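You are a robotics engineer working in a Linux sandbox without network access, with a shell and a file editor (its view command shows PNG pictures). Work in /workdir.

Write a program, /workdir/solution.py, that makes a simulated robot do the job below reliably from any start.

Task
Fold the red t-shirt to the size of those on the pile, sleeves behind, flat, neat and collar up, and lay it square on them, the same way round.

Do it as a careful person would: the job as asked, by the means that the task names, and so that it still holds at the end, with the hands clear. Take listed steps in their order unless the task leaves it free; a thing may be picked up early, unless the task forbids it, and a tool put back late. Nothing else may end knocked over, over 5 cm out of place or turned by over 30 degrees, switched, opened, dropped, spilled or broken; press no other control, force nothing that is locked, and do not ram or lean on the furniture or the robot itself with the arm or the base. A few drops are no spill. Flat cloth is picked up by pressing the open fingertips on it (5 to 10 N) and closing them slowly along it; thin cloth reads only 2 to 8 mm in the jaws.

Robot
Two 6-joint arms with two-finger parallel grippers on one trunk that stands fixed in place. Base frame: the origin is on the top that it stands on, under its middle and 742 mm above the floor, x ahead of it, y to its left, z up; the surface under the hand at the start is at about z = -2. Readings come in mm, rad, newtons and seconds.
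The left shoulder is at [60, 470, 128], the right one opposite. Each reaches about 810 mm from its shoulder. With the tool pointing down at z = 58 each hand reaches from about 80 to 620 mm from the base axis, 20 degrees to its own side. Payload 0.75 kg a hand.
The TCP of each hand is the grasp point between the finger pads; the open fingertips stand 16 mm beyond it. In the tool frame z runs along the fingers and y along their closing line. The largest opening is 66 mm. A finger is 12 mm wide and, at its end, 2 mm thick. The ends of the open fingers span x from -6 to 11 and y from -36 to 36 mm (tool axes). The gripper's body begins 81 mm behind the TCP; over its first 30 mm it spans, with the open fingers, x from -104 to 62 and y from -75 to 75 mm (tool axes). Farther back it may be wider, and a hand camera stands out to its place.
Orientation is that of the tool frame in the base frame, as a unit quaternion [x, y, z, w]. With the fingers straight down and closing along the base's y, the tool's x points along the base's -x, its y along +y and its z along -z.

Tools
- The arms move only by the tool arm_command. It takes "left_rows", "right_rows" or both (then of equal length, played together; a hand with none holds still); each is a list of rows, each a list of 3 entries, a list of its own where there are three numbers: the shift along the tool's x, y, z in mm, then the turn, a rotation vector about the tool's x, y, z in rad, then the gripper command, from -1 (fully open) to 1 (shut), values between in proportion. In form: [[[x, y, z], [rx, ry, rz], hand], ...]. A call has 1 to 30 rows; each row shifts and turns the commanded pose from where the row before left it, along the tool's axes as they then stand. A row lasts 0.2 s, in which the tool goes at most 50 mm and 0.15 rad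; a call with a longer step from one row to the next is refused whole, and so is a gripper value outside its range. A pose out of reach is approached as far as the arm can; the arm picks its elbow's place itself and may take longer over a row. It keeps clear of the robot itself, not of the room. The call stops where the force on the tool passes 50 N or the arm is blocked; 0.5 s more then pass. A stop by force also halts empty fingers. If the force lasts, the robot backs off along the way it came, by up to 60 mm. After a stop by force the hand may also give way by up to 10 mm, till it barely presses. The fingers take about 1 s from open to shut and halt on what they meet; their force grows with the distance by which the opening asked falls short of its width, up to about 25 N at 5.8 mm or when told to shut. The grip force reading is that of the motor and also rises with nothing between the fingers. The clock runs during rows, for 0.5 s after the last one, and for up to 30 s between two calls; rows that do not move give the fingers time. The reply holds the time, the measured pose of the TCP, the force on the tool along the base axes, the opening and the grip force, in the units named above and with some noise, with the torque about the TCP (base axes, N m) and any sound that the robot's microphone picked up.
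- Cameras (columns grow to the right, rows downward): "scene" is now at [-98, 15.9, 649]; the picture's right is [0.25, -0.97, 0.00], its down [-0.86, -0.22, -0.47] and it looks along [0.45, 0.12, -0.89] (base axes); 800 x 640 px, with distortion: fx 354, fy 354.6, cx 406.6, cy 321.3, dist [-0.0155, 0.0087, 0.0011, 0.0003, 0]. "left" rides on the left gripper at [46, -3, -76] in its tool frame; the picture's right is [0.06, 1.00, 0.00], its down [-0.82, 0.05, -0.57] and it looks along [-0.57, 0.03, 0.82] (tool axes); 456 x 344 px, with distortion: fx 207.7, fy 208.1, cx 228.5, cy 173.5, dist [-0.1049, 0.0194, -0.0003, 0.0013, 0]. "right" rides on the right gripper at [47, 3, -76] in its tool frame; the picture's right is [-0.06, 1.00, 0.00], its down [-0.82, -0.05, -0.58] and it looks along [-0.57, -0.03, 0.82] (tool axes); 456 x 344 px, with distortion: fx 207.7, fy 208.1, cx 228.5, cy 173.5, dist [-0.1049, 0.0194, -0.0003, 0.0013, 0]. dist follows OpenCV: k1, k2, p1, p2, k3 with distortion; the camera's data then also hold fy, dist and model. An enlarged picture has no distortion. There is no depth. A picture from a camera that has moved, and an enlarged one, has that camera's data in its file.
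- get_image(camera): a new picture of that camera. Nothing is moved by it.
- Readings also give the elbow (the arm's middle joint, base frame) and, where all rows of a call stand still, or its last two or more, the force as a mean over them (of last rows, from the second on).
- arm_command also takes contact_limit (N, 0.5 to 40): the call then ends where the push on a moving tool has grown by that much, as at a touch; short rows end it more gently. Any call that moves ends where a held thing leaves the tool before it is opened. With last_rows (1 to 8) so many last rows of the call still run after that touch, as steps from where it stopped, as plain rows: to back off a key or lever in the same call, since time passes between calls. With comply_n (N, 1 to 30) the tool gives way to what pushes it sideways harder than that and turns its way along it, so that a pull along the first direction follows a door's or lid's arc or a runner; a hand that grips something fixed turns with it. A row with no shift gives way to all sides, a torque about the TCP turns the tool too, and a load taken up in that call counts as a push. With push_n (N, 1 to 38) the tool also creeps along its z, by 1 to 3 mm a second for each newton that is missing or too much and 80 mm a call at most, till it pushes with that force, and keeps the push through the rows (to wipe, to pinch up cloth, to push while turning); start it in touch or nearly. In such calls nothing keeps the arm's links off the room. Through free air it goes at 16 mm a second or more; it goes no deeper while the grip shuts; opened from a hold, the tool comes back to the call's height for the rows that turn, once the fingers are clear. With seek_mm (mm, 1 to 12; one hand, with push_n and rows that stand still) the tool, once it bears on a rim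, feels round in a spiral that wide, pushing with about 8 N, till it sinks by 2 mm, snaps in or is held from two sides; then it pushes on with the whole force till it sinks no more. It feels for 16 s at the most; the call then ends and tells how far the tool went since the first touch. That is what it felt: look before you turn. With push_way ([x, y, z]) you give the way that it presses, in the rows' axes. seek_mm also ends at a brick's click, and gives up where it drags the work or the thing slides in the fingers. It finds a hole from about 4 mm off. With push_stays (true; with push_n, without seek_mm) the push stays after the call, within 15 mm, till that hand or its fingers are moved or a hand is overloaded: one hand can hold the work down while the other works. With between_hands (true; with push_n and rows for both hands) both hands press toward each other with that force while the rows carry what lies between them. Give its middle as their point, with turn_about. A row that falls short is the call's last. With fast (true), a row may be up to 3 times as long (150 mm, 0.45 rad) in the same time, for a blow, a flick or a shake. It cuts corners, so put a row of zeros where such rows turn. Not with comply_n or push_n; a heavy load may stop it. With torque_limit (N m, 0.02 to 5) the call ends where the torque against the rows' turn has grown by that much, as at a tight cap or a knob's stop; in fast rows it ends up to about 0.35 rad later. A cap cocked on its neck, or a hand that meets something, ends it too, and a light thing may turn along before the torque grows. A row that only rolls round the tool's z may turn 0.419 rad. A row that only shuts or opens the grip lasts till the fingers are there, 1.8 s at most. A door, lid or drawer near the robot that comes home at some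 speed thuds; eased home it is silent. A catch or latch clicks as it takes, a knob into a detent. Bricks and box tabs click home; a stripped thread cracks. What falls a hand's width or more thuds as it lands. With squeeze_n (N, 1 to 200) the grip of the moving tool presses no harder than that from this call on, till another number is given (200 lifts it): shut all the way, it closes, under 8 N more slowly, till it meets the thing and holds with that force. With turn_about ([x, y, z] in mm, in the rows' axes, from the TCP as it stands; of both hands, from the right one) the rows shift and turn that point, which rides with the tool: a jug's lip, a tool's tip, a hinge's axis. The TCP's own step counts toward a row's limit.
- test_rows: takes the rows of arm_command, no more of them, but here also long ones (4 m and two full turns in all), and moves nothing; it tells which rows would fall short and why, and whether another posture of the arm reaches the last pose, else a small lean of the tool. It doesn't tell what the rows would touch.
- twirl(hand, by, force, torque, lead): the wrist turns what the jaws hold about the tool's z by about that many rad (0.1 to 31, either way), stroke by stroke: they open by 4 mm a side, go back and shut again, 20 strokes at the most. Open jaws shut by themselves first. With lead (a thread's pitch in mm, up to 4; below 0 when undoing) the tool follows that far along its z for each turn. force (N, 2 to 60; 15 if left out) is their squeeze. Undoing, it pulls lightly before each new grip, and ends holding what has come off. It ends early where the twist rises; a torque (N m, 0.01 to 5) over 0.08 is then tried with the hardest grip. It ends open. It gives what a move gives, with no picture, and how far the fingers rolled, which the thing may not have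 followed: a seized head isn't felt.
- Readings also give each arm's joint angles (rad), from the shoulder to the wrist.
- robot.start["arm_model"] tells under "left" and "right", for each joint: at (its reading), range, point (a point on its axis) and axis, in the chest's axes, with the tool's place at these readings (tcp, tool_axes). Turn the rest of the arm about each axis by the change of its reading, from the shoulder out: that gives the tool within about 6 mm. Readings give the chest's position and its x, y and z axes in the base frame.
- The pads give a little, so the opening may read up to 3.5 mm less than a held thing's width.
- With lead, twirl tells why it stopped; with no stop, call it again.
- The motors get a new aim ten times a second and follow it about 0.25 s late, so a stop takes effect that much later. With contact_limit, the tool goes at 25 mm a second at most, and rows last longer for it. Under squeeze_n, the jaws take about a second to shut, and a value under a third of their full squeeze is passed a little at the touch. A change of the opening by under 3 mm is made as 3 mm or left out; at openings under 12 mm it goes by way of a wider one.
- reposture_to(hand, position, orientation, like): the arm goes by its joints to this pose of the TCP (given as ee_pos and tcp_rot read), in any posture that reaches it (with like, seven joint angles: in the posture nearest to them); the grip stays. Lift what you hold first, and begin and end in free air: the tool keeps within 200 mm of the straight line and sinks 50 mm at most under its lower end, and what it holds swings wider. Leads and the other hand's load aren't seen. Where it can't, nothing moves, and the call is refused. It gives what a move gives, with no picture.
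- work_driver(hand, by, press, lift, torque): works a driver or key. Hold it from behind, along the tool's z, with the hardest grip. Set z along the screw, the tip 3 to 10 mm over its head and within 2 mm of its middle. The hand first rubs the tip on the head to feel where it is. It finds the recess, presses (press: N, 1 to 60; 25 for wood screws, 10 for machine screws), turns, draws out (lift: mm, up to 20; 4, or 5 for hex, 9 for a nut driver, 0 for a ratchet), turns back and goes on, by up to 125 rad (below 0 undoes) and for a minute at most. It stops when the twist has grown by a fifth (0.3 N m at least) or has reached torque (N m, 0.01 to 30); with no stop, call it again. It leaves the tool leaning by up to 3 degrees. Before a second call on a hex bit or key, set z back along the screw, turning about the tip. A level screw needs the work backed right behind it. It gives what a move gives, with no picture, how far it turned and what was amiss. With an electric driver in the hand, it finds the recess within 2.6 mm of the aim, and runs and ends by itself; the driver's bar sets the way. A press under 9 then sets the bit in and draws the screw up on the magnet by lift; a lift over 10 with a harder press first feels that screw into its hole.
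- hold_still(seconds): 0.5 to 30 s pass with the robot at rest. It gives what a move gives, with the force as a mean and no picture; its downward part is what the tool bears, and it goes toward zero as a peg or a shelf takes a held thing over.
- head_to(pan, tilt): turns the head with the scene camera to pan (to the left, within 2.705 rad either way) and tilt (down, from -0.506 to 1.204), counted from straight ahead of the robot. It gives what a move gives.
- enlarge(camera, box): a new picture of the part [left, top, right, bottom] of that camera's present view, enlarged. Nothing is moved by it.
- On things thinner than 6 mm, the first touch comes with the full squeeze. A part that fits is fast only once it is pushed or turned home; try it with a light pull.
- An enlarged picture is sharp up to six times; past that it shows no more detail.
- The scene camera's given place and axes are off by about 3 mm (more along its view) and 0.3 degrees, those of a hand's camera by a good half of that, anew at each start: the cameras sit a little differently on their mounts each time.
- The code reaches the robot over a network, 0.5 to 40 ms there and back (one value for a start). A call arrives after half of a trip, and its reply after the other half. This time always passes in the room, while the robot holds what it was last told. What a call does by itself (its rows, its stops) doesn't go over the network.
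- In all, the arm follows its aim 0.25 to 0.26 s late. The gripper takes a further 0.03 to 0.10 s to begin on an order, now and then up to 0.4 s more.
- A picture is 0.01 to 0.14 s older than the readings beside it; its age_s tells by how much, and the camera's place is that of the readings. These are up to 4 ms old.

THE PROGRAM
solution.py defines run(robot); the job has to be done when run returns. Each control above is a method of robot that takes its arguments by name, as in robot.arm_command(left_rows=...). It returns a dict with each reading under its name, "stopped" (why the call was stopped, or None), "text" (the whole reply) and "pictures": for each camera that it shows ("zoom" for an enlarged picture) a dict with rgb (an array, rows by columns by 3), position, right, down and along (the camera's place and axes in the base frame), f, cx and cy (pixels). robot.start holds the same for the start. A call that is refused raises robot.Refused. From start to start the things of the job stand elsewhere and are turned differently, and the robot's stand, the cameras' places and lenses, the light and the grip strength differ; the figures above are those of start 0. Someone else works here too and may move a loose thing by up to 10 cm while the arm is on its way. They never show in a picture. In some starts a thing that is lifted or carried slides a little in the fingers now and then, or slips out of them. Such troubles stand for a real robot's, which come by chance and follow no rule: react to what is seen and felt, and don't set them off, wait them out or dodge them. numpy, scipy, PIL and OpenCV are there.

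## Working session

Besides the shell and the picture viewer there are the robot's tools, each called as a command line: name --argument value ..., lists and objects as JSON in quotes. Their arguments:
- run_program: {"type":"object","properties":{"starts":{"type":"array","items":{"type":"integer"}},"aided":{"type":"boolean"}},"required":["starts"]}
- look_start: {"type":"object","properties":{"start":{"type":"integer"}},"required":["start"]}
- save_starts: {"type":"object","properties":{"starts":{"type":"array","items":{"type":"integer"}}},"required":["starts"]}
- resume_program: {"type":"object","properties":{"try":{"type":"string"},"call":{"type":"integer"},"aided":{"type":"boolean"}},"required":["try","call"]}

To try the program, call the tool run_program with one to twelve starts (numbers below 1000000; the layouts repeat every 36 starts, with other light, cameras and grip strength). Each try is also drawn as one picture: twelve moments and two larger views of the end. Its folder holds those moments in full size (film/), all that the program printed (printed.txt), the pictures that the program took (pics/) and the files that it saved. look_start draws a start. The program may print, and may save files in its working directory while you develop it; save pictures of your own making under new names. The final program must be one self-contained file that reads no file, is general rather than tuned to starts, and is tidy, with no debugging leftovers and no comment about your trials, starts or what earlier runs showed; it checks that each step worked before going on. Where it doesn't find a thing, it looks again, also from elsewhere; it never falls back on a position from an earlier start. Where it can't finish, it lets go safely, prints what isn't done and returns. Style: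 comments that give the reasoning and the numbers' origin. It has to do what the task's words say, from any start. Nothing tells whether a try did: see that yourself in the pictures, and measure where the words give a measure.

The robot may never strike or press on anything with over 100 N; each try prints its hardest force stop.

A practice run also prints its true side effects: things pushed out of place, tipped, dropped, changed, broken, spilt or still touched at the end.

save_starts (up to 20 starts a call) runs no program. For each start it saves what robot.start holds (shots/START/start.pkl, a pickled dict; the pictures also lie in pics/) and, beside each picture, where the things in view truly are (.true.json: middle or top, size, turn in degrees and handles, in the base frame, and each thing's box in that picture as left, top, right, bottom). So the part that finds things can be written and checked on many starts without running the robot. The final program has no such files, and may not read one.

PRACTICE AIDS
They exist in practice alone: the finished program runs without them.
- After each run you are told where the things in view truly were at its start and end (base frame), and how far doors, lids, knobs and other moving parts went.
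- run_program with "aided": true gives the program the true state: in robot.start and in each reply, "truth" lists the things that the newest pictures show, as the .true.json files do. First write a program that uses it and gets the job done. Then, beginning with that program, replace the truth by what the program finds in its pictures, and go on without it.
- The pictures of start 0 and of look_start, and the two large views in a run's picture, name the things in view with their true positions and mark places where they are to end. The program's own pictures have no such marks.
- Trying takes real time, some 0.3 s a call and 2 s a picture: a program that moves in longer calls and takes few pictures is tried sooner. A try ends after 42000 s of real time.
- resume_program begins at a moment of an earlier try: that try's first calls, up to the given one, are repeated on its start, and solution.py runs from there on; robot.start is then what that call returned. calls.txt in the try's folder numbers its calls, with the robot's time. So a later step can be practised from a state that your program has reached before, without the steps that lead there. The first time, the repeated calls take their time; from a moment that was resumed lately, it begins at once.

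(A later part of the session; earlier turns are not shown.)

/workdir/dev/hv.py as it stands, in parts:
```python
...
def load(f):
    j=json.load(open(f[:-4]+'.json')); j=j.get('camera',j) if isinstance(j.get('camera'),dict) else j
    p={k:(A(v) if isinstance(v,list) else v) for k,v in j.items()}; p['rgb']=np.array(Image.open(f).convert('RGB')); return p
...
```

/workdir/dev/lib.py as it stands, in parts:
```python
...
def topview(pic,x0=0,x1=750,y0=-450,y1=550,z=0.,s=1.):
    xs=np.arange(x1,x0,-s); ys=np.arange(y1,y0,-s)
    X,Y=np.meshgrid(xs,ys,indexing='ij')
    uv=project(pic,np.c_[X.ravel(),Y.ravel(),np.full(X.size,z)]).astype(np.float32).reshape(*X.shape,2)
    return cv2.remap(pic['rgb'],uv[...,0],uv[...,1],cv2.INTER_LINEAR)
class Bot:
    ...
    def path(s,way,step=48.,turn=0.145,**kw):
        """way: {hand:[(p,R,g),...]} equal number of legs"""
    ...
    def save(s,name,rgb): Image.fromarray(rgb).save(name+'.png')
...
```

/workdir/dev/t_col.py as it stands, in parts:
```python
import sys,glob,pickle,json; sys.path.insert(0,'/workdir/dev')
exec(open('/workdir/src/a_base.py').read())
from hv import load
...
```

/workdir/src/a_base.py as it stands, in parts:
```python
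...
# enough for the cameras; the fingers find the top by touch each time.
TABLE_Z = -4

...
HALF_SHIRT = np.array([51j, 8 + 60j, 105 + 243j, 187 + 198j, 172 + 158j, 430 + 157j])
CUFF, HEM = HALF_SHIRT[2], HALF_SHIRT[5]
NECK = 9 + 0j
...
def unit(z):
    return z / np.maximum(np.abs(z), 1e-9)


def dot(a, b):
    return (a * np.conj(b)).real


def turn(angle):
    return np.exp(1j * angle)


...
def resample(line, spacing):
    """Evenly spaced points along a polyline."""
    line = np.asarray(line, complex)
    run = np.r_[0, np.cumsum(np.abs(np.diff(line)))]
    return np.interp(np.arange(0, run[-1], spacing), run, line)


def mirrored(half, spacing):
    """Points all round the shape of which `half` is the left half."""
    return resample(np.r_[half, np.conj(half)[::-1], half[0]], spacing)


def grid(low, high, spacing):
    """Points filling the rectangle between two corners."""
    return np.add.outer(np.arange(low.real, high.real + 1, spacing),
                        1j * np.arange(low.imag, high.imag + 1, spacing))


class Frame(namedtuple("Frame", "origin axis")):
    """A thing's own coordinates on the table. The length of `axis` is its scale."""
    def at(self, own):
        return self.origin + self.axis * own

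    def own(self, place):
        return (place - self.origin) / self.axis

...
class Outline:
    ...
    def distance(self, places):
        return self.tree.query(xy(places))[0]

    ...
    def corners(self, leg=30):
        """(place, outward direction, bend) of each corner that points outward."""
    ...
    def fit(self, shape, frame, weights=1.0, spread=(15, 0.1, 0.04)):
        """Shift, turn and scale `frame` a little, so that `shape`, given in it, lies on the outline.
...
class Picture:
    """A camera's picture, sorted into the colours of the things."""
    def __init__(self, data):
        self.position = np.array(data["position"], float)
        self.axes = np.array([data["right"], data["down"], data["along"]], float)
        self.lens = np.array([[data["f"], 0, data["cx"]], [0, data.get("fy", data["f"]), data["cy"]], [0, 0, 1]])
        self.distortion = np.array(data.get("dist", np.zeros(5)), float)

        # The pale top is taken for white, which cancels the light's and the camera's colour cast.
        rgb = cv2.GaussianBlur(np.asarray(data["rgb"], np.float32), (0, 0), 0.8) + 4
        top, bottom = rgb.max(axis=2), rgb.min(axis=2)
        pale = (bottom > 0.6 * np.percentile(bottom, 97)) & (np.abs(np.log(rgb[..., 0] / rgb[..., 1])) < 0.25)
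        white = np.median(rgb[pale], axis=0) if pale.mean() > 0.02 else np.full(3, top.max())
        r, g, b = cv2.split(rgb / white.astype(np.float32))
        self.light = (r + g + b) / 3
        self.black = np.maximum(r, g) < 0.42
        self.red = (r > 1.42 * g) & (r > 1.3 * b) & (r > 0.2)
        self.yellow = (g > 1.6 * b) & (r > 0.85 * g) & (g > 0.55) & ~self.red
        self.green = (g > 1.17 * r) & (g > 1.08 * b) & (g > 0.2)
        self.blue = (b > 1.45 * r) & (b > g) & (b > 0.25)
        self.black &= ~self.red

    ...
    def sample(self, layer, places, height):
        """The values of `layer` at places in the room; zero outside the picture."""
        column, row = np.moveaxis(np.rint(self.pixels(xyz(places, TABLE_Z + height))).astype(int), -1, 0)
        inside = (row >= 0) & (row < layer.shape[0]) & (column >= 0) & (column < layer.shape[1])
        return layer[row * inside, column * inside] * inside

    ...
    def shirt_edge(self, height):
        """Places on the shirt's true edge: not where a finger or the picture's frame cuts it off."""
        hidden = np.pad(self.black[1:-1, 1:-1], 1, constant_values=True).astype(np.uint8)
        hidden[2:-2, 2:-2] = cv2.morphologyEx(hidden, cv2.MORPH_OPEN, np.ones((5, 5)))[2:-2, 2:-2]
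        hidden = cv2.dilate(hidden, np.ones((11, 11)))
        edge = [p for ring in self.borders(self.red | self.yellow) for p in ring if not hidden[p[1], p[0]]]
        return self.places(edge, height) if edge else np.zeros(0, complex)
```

View /workdir/v/m.png

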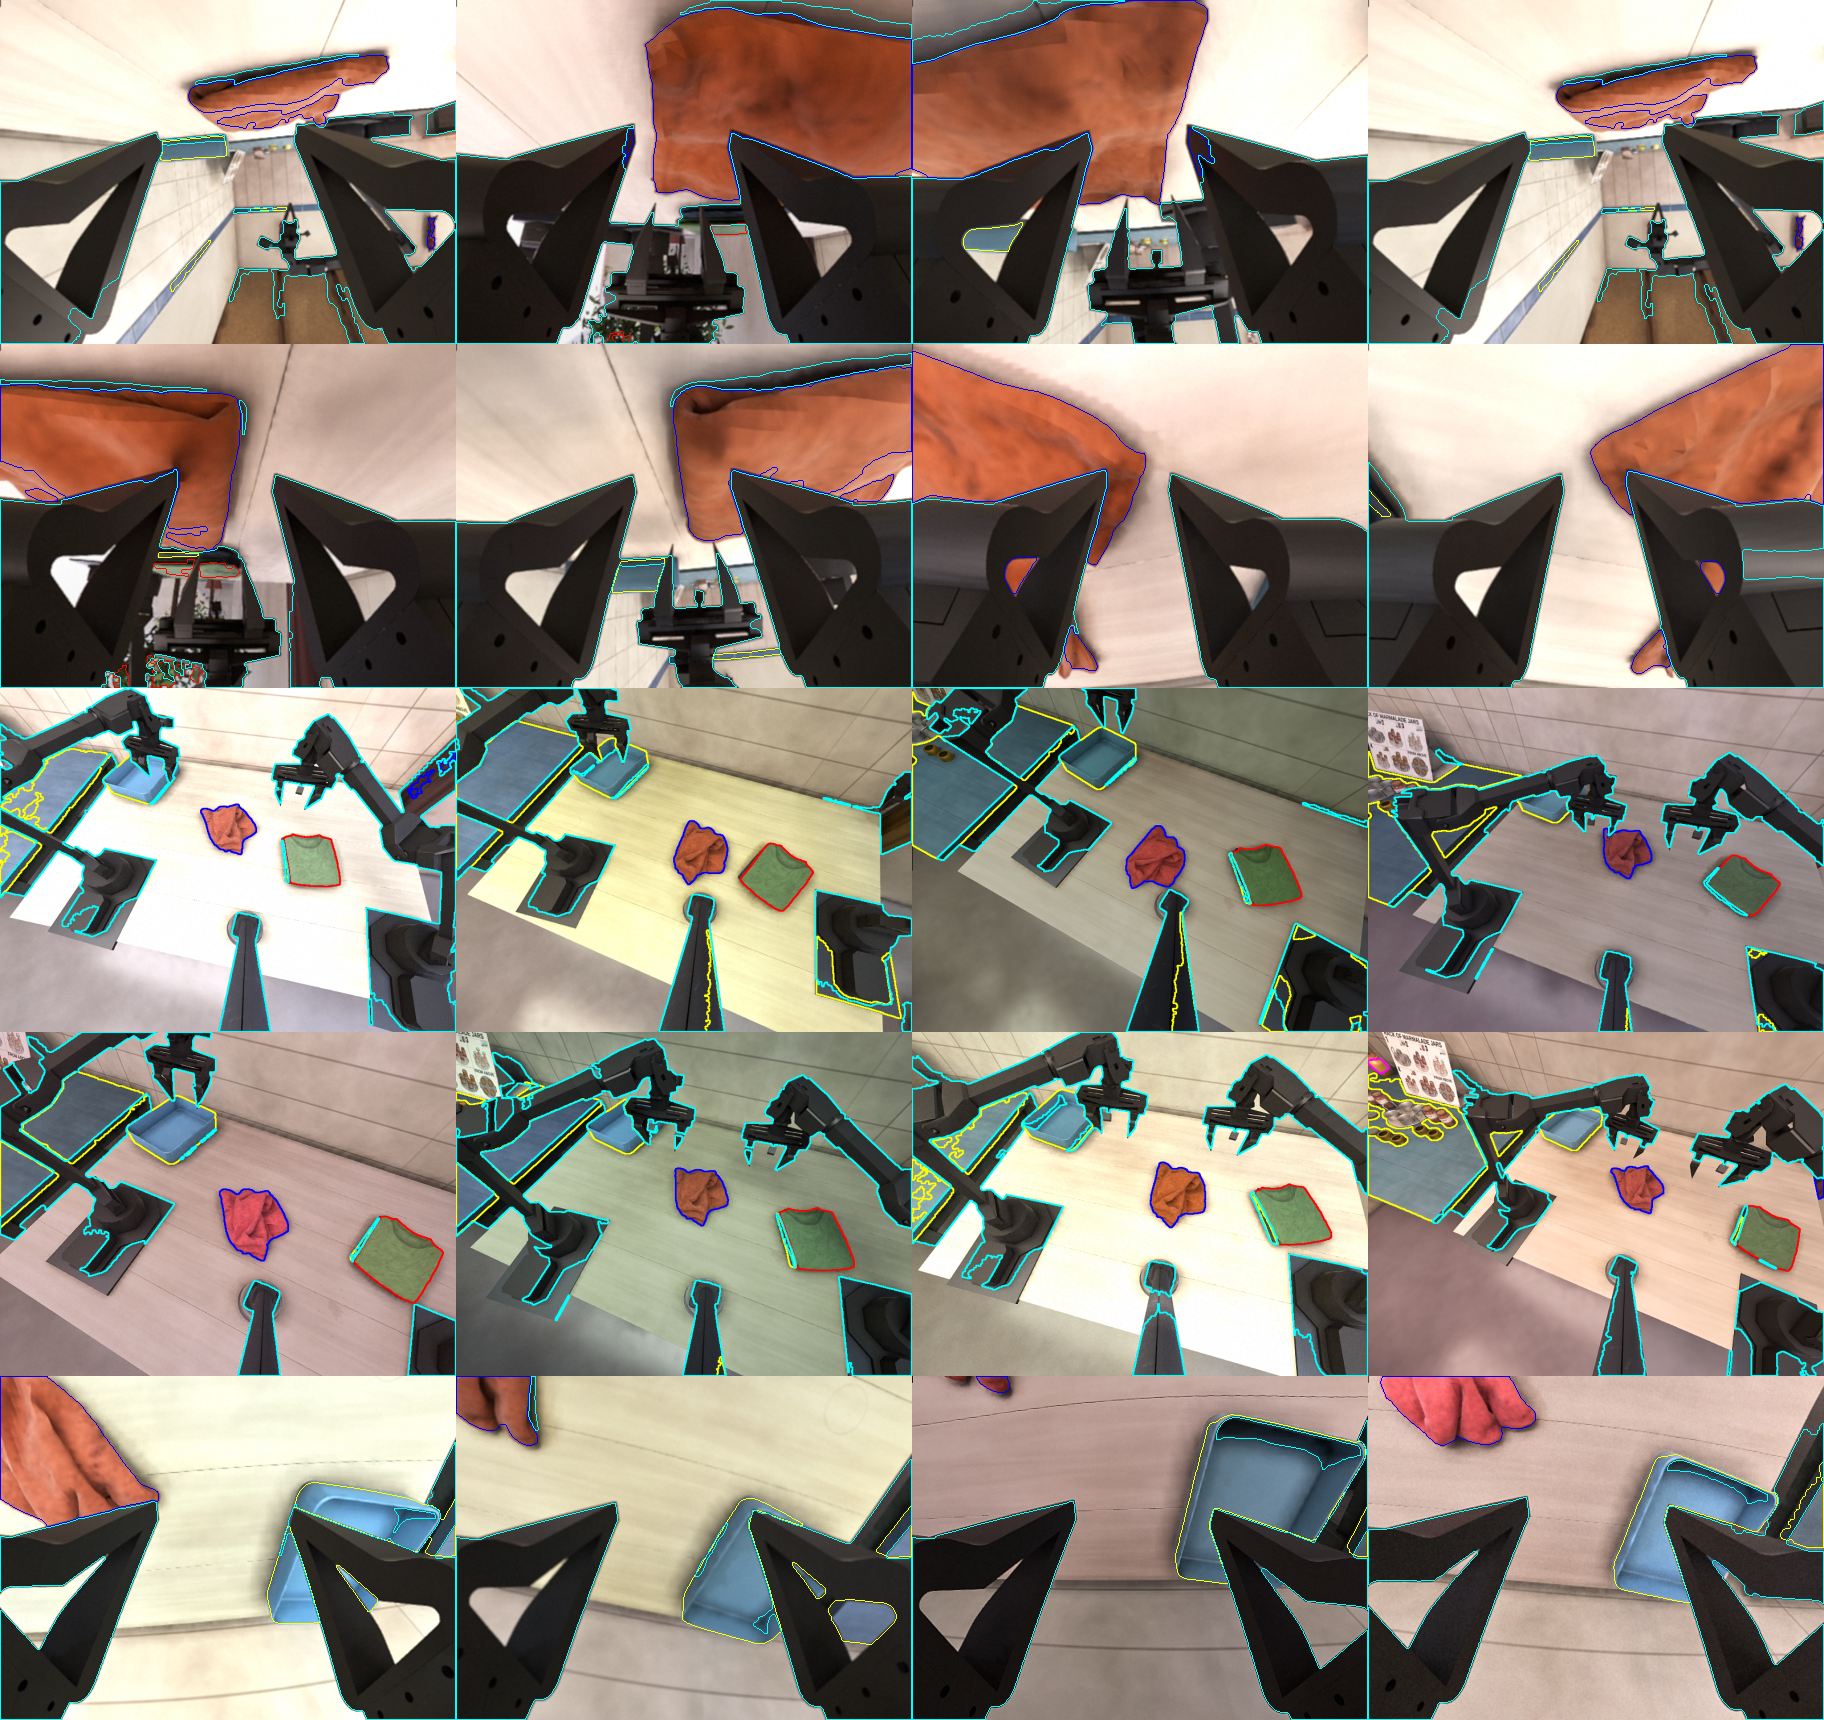

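```bash
cd /workdir && cat runs/021_start8/solution.py | head -40; grep -h -E "table|pushed|green|blue" runs/021_start8/log.txt runs/025_start8/log.txt | cut -c1-200; python3 - <<'E'
import re
s=open('/workdir/src/a_base.py').read()
s=s.replace("self.red = (r > 1.42 * g) & (r > 1.3 * b) & (r > 0.2)","self.red = (r > 1.18 * g + 0.1) & (r > 1.2 * b)")
s=s.replace("self.blue = (b > 1.45 * r) & (b > g) & (b > 0.25)","self.blue = (b > 1.15 * r + 0.15) & (b > g)")
s=s.replace('''        hidden = np.pad(self.black[1:-1, 1:-1], 1, constant_values=True).astype(np.uint8)
        hidden[2:-2, 2:-2] = cv2.morphologyEx(hidden, cv2.MORPH_OPEN, np.ones((5, 5)))[2:-2, 2:-2]
        hidden = cv2.dilate(hidden, np.ones((11, 11)))
''','''        hidden = cv2.morphologyEx(self.black.astype(np.uint8), cv2.MORPH_OPEN, np.ones((3, 3)))
        hidden[:len(hidden) // 3] = 0       # the fingers don't reach into the top third: that is shadow
        hidden[[0, -1]] = hidden[:, [0, -1]] = 1
        hidden = cv2.dilate(hidden, np.ones((11, 11)))
''')
open('/workdir/src/a_base.py','w').write(s)
E
cat > src/b_see.py <<'E'


# ------------------------------------------------------------------ recognising things

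def find_hem(outline):
    """The shirt's frame, if its hem lies open: a straight edge of the right width between square sides."""
    side = HEM - 110
    shape = resample([side, HEM, np.conj(HEM), np.conj(side)], 6)
    best, best_share = None, 0.72
    for (a, _, _), (b, _, _) in combinations(outline.corners(), 2):
        if not 220 < abs(a - b) < 350:
            continue
        axis = 1j * unit(a - b)
        axis *= np.sign(dot(axis, a - outline.points.mean()))
        hem = outline.fit(shape - HEM.real, Frame((a + b) / 2, axis), spread=(30, 0.2, 0.01))
        share = np.mean(outline.distance(hem.at(shape - HEM.real)) < 11)
        if share > best_share and 0.92 < abs(hem.axis) < 1.08 and hem.own(outline.points).real.max() < 25:
            best, best_share = Frame(hem.at(-HEM.real), hem.axis), share
    return best


def fit_flat(outline, guess):
    """The shirt's frame if all of its body lies spread out, else None. Sleeves may be rumpled."""
    shape = mirrored(np.r_[NECK, HALF_SHIRT], 6)
    shoulders = (shape.real < 60) & (np.abs(shape.imag) < 115)
    trunk = shape.real > 215
    shirt = outline.fit(shape[shoulders | trunk], guess)
    near = outline.distance(shirt.at(shape)) < 14
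    across = shirt.own(outline.points).imag
    spread_out = near[shoulders].mean() > 0.9 and near[trunk].mean() > 0.93 and abs(shirt.axis) > 0.92
    return shirt if spread_out and min(across.max(), -across.min()) > 190 else None


def find_collar(outline, guess):
    """The shirt's frame, moved to where its collar now lies."""
    shape = mirrored(np.r_[NECK, HALF_SHIRT], 3)
    shape = shape[(shape.real < 60) & (np.abs(shape.imag) < 72)]
    return Frame(outline.fit(shape, guess).origin, guess.axis)


class Box(namedtuple("Box", "frame length width")):
    """A folded shirt: its frame lies in its middle and points along its length."""

    def filled(self, margin=0):
        corner = complex(self.length / 2 + margin, self.width / 2 + margin)
        return self.frame.at(grid(-corner, corner, 10)).ravel()


def fit_box(outline, about):
    """The rectangle whose sides the outline follows, lengthwise within 45 degrees of `about`."""
    # Raised to the fourth power, the directions of all four sides agree.
    sides = unit(np.roll(outline.points, 20) - outline.points) / about
    axis = about * turn(np.angle(np.sum(sides ** 4)) / 4)
    ends = [np.percentile(dot(outline.points, way)[dot(outline.normals, way) > 0.7], 70)
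            for way in axis * np.array([1, -1, 1j, -1j])]
    middle = axis * complex(ends[0] - ends[1], ends[2] - ends[3]) / 2
    return Box(Frame(middle, axis), ends[0] + ends[1], ends[2] + ends[3])


def find_pile(picture):
    """The top shirt of the pile, with its frame pointing to its collar, or None."""
    outline = picture.outline(picture.green, PILE_HEIGHT - 10)
    if outline is None:
        return None
    box = fit_box(outline, 1)
    if box.width > box.length:
        box = fit_box(outline, 1j * box.frame.axis)
    # The collar's band and shadow make one end's middle much less even than the other's.
    band = grid(box.length / 2 - 75 - 20j, box.length / 2 - 22 + 20j, 2)
    contrast = [picture.sample(picture.light, box.frame.at(end * band), PILE_HEIGHT).mean(axis=1).std()
                for end in (1, -1)]
    axis = box.frame.axis * (1 if contrast[0] > contrast[1] else -1)
    return box._replace(frame=Frame(box.frame.origin, axis))


def find_tub(picture):
    """Places covered by the tub. Only under it is there blue both at table and at rim height."""
    places = grid(100 - 700j, 760 + 760j, 10)
    covered = picture.sample(picture.blue, places, 0) & picture.sample(picture.blue, places, TUB_HEIGHT)
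    covered = cv2.morphologyEx(covered.astype(np.uint8), cv2.MORPH_CLOSE, np.ones((5, 5)))
    covered = cv2.morphologyEx(covered, cv2.MORPH_OPEN, np.ones((5, 5)))
    return places[cv2.dilate(covered, np.ones((5, 5))) > 0]     # the rim is wider than the foot
E
sed -i 's/^TABLE_Z = -4$/TABLE_Z = -4\nPILE_HEIGHT = 36            # two folded shirts\nTUB_HEIGHT = 70/' src/a_base.py
cat > dev/t_pile.py <<'E'
import sys,glob,pickle,json; sys.path.insert(0,'/workdir/dev')
exec(open('/workdir/src/a_base.py').read()+open('/workdir/src/b_see.py').read())
from lib import topview
from PIL import Image
ims=[]
for s in range(36):
    st=pickle.load(open(f'shots/{s}/start.pkl','rb')); d=st['pictures']['scene']; p=Picture(d); b=find_pile(p); tub=find_tub(p)
    th={t['name']:t for t in json.load(open(glob.glob(f'shots/{s}/pics/*scene*.true.json')[0]))['things']}
    g=th['folded green t-shirt']; c=complex(*g['centre'][:2]); C=np.array(g['corners']); C=C[:,0]+1j*C[:,1]
    t=th.get('blue washing tub')
    print(s,np.round(b.frame.own(c)),round(np.degrees(np.angle(b.frame.axis))),round(b.length),round(b.width),np.round(sorted(b.frame.own(C),key=np.angle)),len(tub),t and np.round(tub.mean()-complex(*t['centre'][:2])))
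    o=p.shirt(8); m=o.points.mean(); x1,y1=m.real+150,m.imag+150
    tv=topview(d,x1-300,x1-.1,y1-300,y1-.1,z=4,s=1).copy()
    P=lambda z:(int(y1-z.imag),int(x1-z.real))
    for q,n,be in o.corners(): cv2.line(tv,P(q),P(q+n*be*15),(0,0,255),2)
    ims.append(tv)
Image.fromarray(np.vstack([np.hstack(ims[i:i+6]) for i in range(0,12,6)])).save('v/m.png')
for f in sorted(glob.glob('runs/00[59]*/t*.pkl')+glob.glob('runs/01[02]*/t*.pkl')):
    z,t=pickle.load(open(f,'rb')); o=Picture(z).shirt(4); h=find_hem(o); print(f,round(o.area/1000),h and (np.round(h.origin),np.round(h.axis,2)),h and fit_flat(o,h))
E
python3 dev/t_pile.py
```

```text
import sys; sys.path.insert(0,'/workdir/dev')
from lib import *
def shot(b,n,y=-365):
    z,t=table_shot(b,n,110,480,y-185,y+185); print([(t['name'],t['centre']) for t in b.r['truth']])
def run(robot):
    quiet(); b=Bot(robot); zt=-5; k=int(os.getcwd().split('/')[-1][:3])%2
    b.go('right',(200,-100,150),ori(1.3)); b.head(-0.25,0.95); b.pic()
    c0=A(298,-366,0); D=A(-30,200,0); d=unit(D)
    push(b,'right',c0-d*115,np.radians(112),D+d*25,zt); b.go('right',(200,-500,260),ori(1.)); shot(b,'t1',-165)
    g=thing(b,'green'); C=A(g['corners']); zp=g['top_z']; C=C[np.argsort(C[:,0])]; near=C[:2].mean(0); far=C[2:].mean(0); u=unit((far-near)*[1,1,0]); near[2]=far[2]=zp; v=A(-u[1],u[0],0); pa=np.arctan2(u[1],u[0]); print(near,far,pa)
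    if k==0: pts={'left':(168,172),'right':(162,66)}; s=near+u*12; e=far-u*32
    else: pts={'left':(358,180),'right':(352,45)}; s=far-u*5; e=near+u*22
    pinch2(b,pts,{'left':-.04,'right':-.04},zt,pics=True,opening=46,hover=45,extra=2,mint=.6)
    m=(tip_of(b,'left')+tip_of(b,'right'))/2; W=np.linalg.norm(tip_of(b,'left')-tip_of(b,'right'))/2+2
    def both(ms,step):
        b.path({h:[tcp_for(h,A(p)+Rz(a)@A(0,sg*W,0),a-sg*np.pi/2,.6) for p,a in ms] for h,sg in(('left',1),('right',-1))},step=step)
    top=A(265,m[1],0)
    both([(m+(top-m)*f+[0,0,z],0) for f,z in((.3,100),(1,220),(1,300))],35); b.say('up'); b.zoom_at([(265,270,320),(265,-60,320),(265,110,0)]); b.truth()
    both([(s+[0,0,260],pa)],35); b.say('over'); b.zoom_at([s+(0,170,300),s+(0,-170,300),s+(0,0,-40)]); b.truth()
    L=200
    both([(s+[0,0,L],pa)]+[(s+(e-s)*(a+np.sin(a*np.pi/2))/2+[0,0,22+(L-32)*(1-a+np.cos(a*np.pi/2))/2],pa) for a in np.linspace(0,1,7)[1:]],25); b.say('laid'); shot(b,'t2',-165)
    release(b,['left','right'],op=36); park(b); shot(b,'t3',-165)
    c=(near+far)/2; D=(c0-c)*[1,1,0]; d=unit(D)
    push(b,'right',c-d*130,pa-np.pi/2,D+d*35,zt); b.go('right',(200,0,300),ori(0)); shot(b,'t4')
[   11 121.6] table | l [224.3 472.8 254.3] F[-0.2 -0.2 -0.2] o24.7 g0.0 | r [ 323.5 -483.1   11.2] F[-0.3 -1.2  3.3] o66.0 g0.4 stopped in row 7 (right hand): the force on the tool changed by as much
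[   22 125.5] pushed | l [224.3 472.8 254.3] F[ 0.9 -0.5 -0.2] o24.7 g0.0 | r [ 289.  -299.6  154.4] F[-0.3  0.5 -2.7] o66.0 g0.0 
[('red t-shirt', [267.0, 120.0, 9.0]), ('folded green t-shirt', [279.0, -185.0, 24.0]), ('blue washing tub', [558.0, 510.0, 30.0]), ('folded blue t-shirt', [283.0, -178.0, 5.0])]
[('red t-shirt', [265.0, -197.0, 45.0]), ('folded green t-shirt', [278.0, -185.0, 23.0]), ('folded blue t-shirt', [282.0, -178.0, 4.0])]
[('red t-shirt', [267.0, -197.0, 46.0]), ('folded green t-shirt', [279.0, -186.0, 23.0]), ('folded blue t-shirt', [283.0, -178.0, 4.0]), ('blue washing tub', [558.0, 510.0, 30.0])]
[  248 158.0] table | l [227.8 470.5 254.6] F[ 1.6  0.4 -0.4] o36.0 g0.0 | r [245.7 -50.2  11.5] F[-0.5 -2.1 -0.1] o66.0 g0.0 stopped in row 7 (right hand): the force on the tool changed by as much as
[  277 161.7] pushed | l [227.8 470.5 254.6] F[0.2 1.1 0.3] o36.0 g0.0 | r [ 274.7 -222.3  149.6] F[ 1.1  0.1 -2.5] o66.0 g0.1 
[('red t-shirt', [294.0, -355.0, 46.0]), ('blue washing tub', [558.0, 510.0, 30.0]), ('folded green t-shirt', [306.0, -343.0, 23.0]), ('folded blue t-shirt', [310.0, -335.0, 4.0])]
[  123 126.9] table | l [237.9 469.5 257.7] F[-1.5  0.  -2. ] o22.3 g0.0 | r [ 320.7 -488.6   11.2] F[-0.2 -0.8  4.1] o66.0 g0.0 stopped in row 7 (right hand): the force on the tool changed by as much
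[  133 130.8] pushed | l [237.9 469.5 257.7] F[-0.3 -1.  -1. ] o22.3 g0.0 | r [ 288.5 -303.9  152.9] F[-0.7 -0.6 -1.7] o66.0 g0.1 
0 (2+3j) 12 211 176 [-112.-68.j   91.-89.j   90.+96.j -112.+72.j] 577 (-21+18j)
1 (-1-1j) -19 210 176 [-115.-71.j   88.-95.j   89.+91.j -114.+68.j] 713 None
2 (4-1j) -28 214 177 [-110.-72.j   93.-95.j   94.+91.j -109.+68.j] 724 (-6+7j)
3 (-3-3j) -6 213 178 [-118.-73.j   85.-96.j   86.+89.j -117.+66.j] 452 None
4 (4-5j) -7 213 178 [-111.-75.j   92.-99.j   93.+86.j -109.+65.j] 559 None
5 (-3-2j) -41 215 177 [-118.-73.j   85.-97.j   87.+89.j -116.+67.j] 177 None
6 (1+8j) 26 213 179 [-114. -63.j   89. -86.j   90.+100.j -113. +77.j] 646 (-13+19j)
7 (5+2j) 41 210 178 [-109.-69.j   93.-92.j   92.+95.j -109.+70.j] 703 (9+13j)
8 (2+9j) 21 210 179 [-112. -62.j   91. -83.j   90.+103.j -113. +76.j] 615 None
9 (4+1j) 25 212 176 [-109.-71.j   93.-92.j   93.+94.j -110.+68.j] 810 (-4+24j)
10 (3+9j) 19 215 179 [-111. -62.j   92. -85.j   92.+102.j -111. +78.j] 748 (8+8j)
11 (6-2j) -20 208 175 [-108.-73.j   94.-96.j   96.+90.j -107.+68.j] 728 (-2+3j)
12 (1+3j) 20 213 178 [-114.-68.j   90.-90.j   89.+96.j -114.+71.j] 761 (7+9j)
13 (6+3j) -14 213 178 [-108.-69.j   95.-92.j   96.+95.j -108.+72.j] 777 (-14+13j)
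14 (12-2j) -14 210 176 [-103.-73.j  100.-97.j  101.+90.j -101.+66.j] 713 (-9-5j)
15 (-0+1j) -10 216 181 [-116.-70.j   88.-93.j   88.+94.j -115.+70.j] 673 (17-2j)
16 (2+6j) 42 211 178 [-111.-66.j   91.-87.j   90.+98.j -112.+73.j] 759 (9+4j)
17 (5+11j) -9 214 181 [-109. -59.j   93. -82.j   94.+104.j -109. +80.j] 641 None
18 (-1-0j) -22 214 180 [-115.-71.j   88.-94.j   88.+92.j -114.+69.j] 706 (-4+8j)
19 (1-5j) -28 216 180 [-114.-74.j   89.-98.j   90.+87.j -112.+65.j] 931 (-35+52j)
20 (5-6j) -38 217 181 [-109. -77.j   93.-100.j   95. +86.j -108. +63.j] 457 (-15-32j)
21 (9-1j) -17 215 179 [-106.-72.j   97.-95.j   97.+91.j -105.+67.j] 653 None
22 (2-7j) 24 209 174 [-111.-78.j   91.-99.j   91.+86.j -112.+61.j] 682 (-18+6j)
23 (8+3j) -18 211 175 [-106.-68.j   97.-91.j   97.+95.j -105.+72.j] 428 (-61+18j)
24 (12+3j) -34 213 178 [-102.-67.j  100.-90.j  101.+95.j -102.+72.j] 274 None
25 (11-3j) -17 211 177 [-104.-74.j   99.-96.j  100.+89.j -103.+65.j] 740 (-4+1j)
26 (16-6j) -27 209 174 [-98. -78.j 105.-100.j 105. +85.j -98. +61.j] 550 None
27 (2-4j) -32 218 182 [-113.-75.j   90.-98.j   91.+88.j -112.+64.j] 697 (-1+30j)
28 (8+5j) 1 211 176 [-105.-67.j   98.-88.j   97.+98.j -105.+73.j] 718 None
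29 (4-1j) 23 212 178 [-111.-72.j   92.-94.j   93.+92.j -111.+68.j] 735 (-1+8j)
30 (5+1j) 11 214 181 [-110.-70.j   93.-92.j   93.+94.j -110.+70.j] 814 None
31 (3+7j) -28 214 177 [-111. -65.j   92. -86.j   91.+100.j -111. +75.j] 419 None
32 (4+7j) 17 212 177 [-111. -64.j   92. -86.j   92.+100.j -111. +75.j] 481 None
33 (-5+8j) 8 216 180 [-119. -64.j   84. -85.j   83.+101.j -119. +76.j] 751 (17+15j)
34 (8-1j) -25 211 177 [-106.-71.j   96.-96.j   98.+90.j -105.+67.j] 517 None
35 (2+7j) 35 211 179 [-112. -64.j   91. -87.j   91.+100.j -111. +75.j] 834 (-25+28j)
runs/005_start0/t1.pkl 52 None None
runs/009_start0/t1.pkl 49 None None
runs/009_start11/t1.pkl 91 (np.complex128(646+116j), np.complex128(-0.99+0.2j)) None
runs/009_start19/t1.pkl 75 None None
runs/009_start29/t1.pkl 93 None None
runs/009_start6/t1.pkl 89 (np.complex128(5+130j), np.complex128(0.99+0.11j)) None
runs/009_start7/t1.pkl 101 (np.complex128(299-136j), np.complex128(0.01+0.99j)) None
runs/010_start11/t1.pkl 125 (np.complex128(108+140j), np.complex128(1-0.03j)) None
runs/012_start1/t1.pkl 45 None None
runs/012_start10/t1.pkl 73 None None
runs/012_start10/t2.pkl 67 None None
runs/012_start12/t1.pkl 64 None None
runs/012_start13/t1.pkl 49 None None
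runs/012_start15/t1.pkl 38 (np.complex128(269-17j), np.complex128(0.24+0.96j)) None
runs/012_start16/t1.pkl 81 (np.complex128(200-163j), np.complex128(0.55+0.82j)) None
runs/012_start16/t2.pkl 115 (np.complex128(124+98j), np.complex128(0.99-0.02j)) None
runs/012_start2/t1.pkl 57 (np.complex128(250-376j), np.complex128(0.35+0.94j)) None
runs/012_start3/t1.pkl 103 (np.complex128(644+124j), np.complex128(-1.01+0.07j)) None
runs/012_start3/t2.pkl 42 (np.complex128(260-135j), np.complex128(0.22+0.98j)) None
runs/012_start4/t1.pkl 51 (np.complex128(224+669j), np.complex128(0.32-0.95j)) None
runs/012_start5/t1.pkl 49 (np.complex128(282-23j), np.complex128(0.22+0.97j)) None
runs/012_start8/t1.pkl 104 (np.complex128(636+121j), np.complex128(-1+0.07j)) None
runs/012_start8/t2.pkl 143 (np.complex128(149+112j), np.complex128(1-0.02j)) Frame(origin=np.complex128(147.74981117488045+112.01142248158965j), axis=np.complex128(1.0009183445124303-0.025983895171747033j))
runs/012_start9/t1.pkl 44 (np.complex128(173+631j), np.complex128(0.46-0.88j)) None
```

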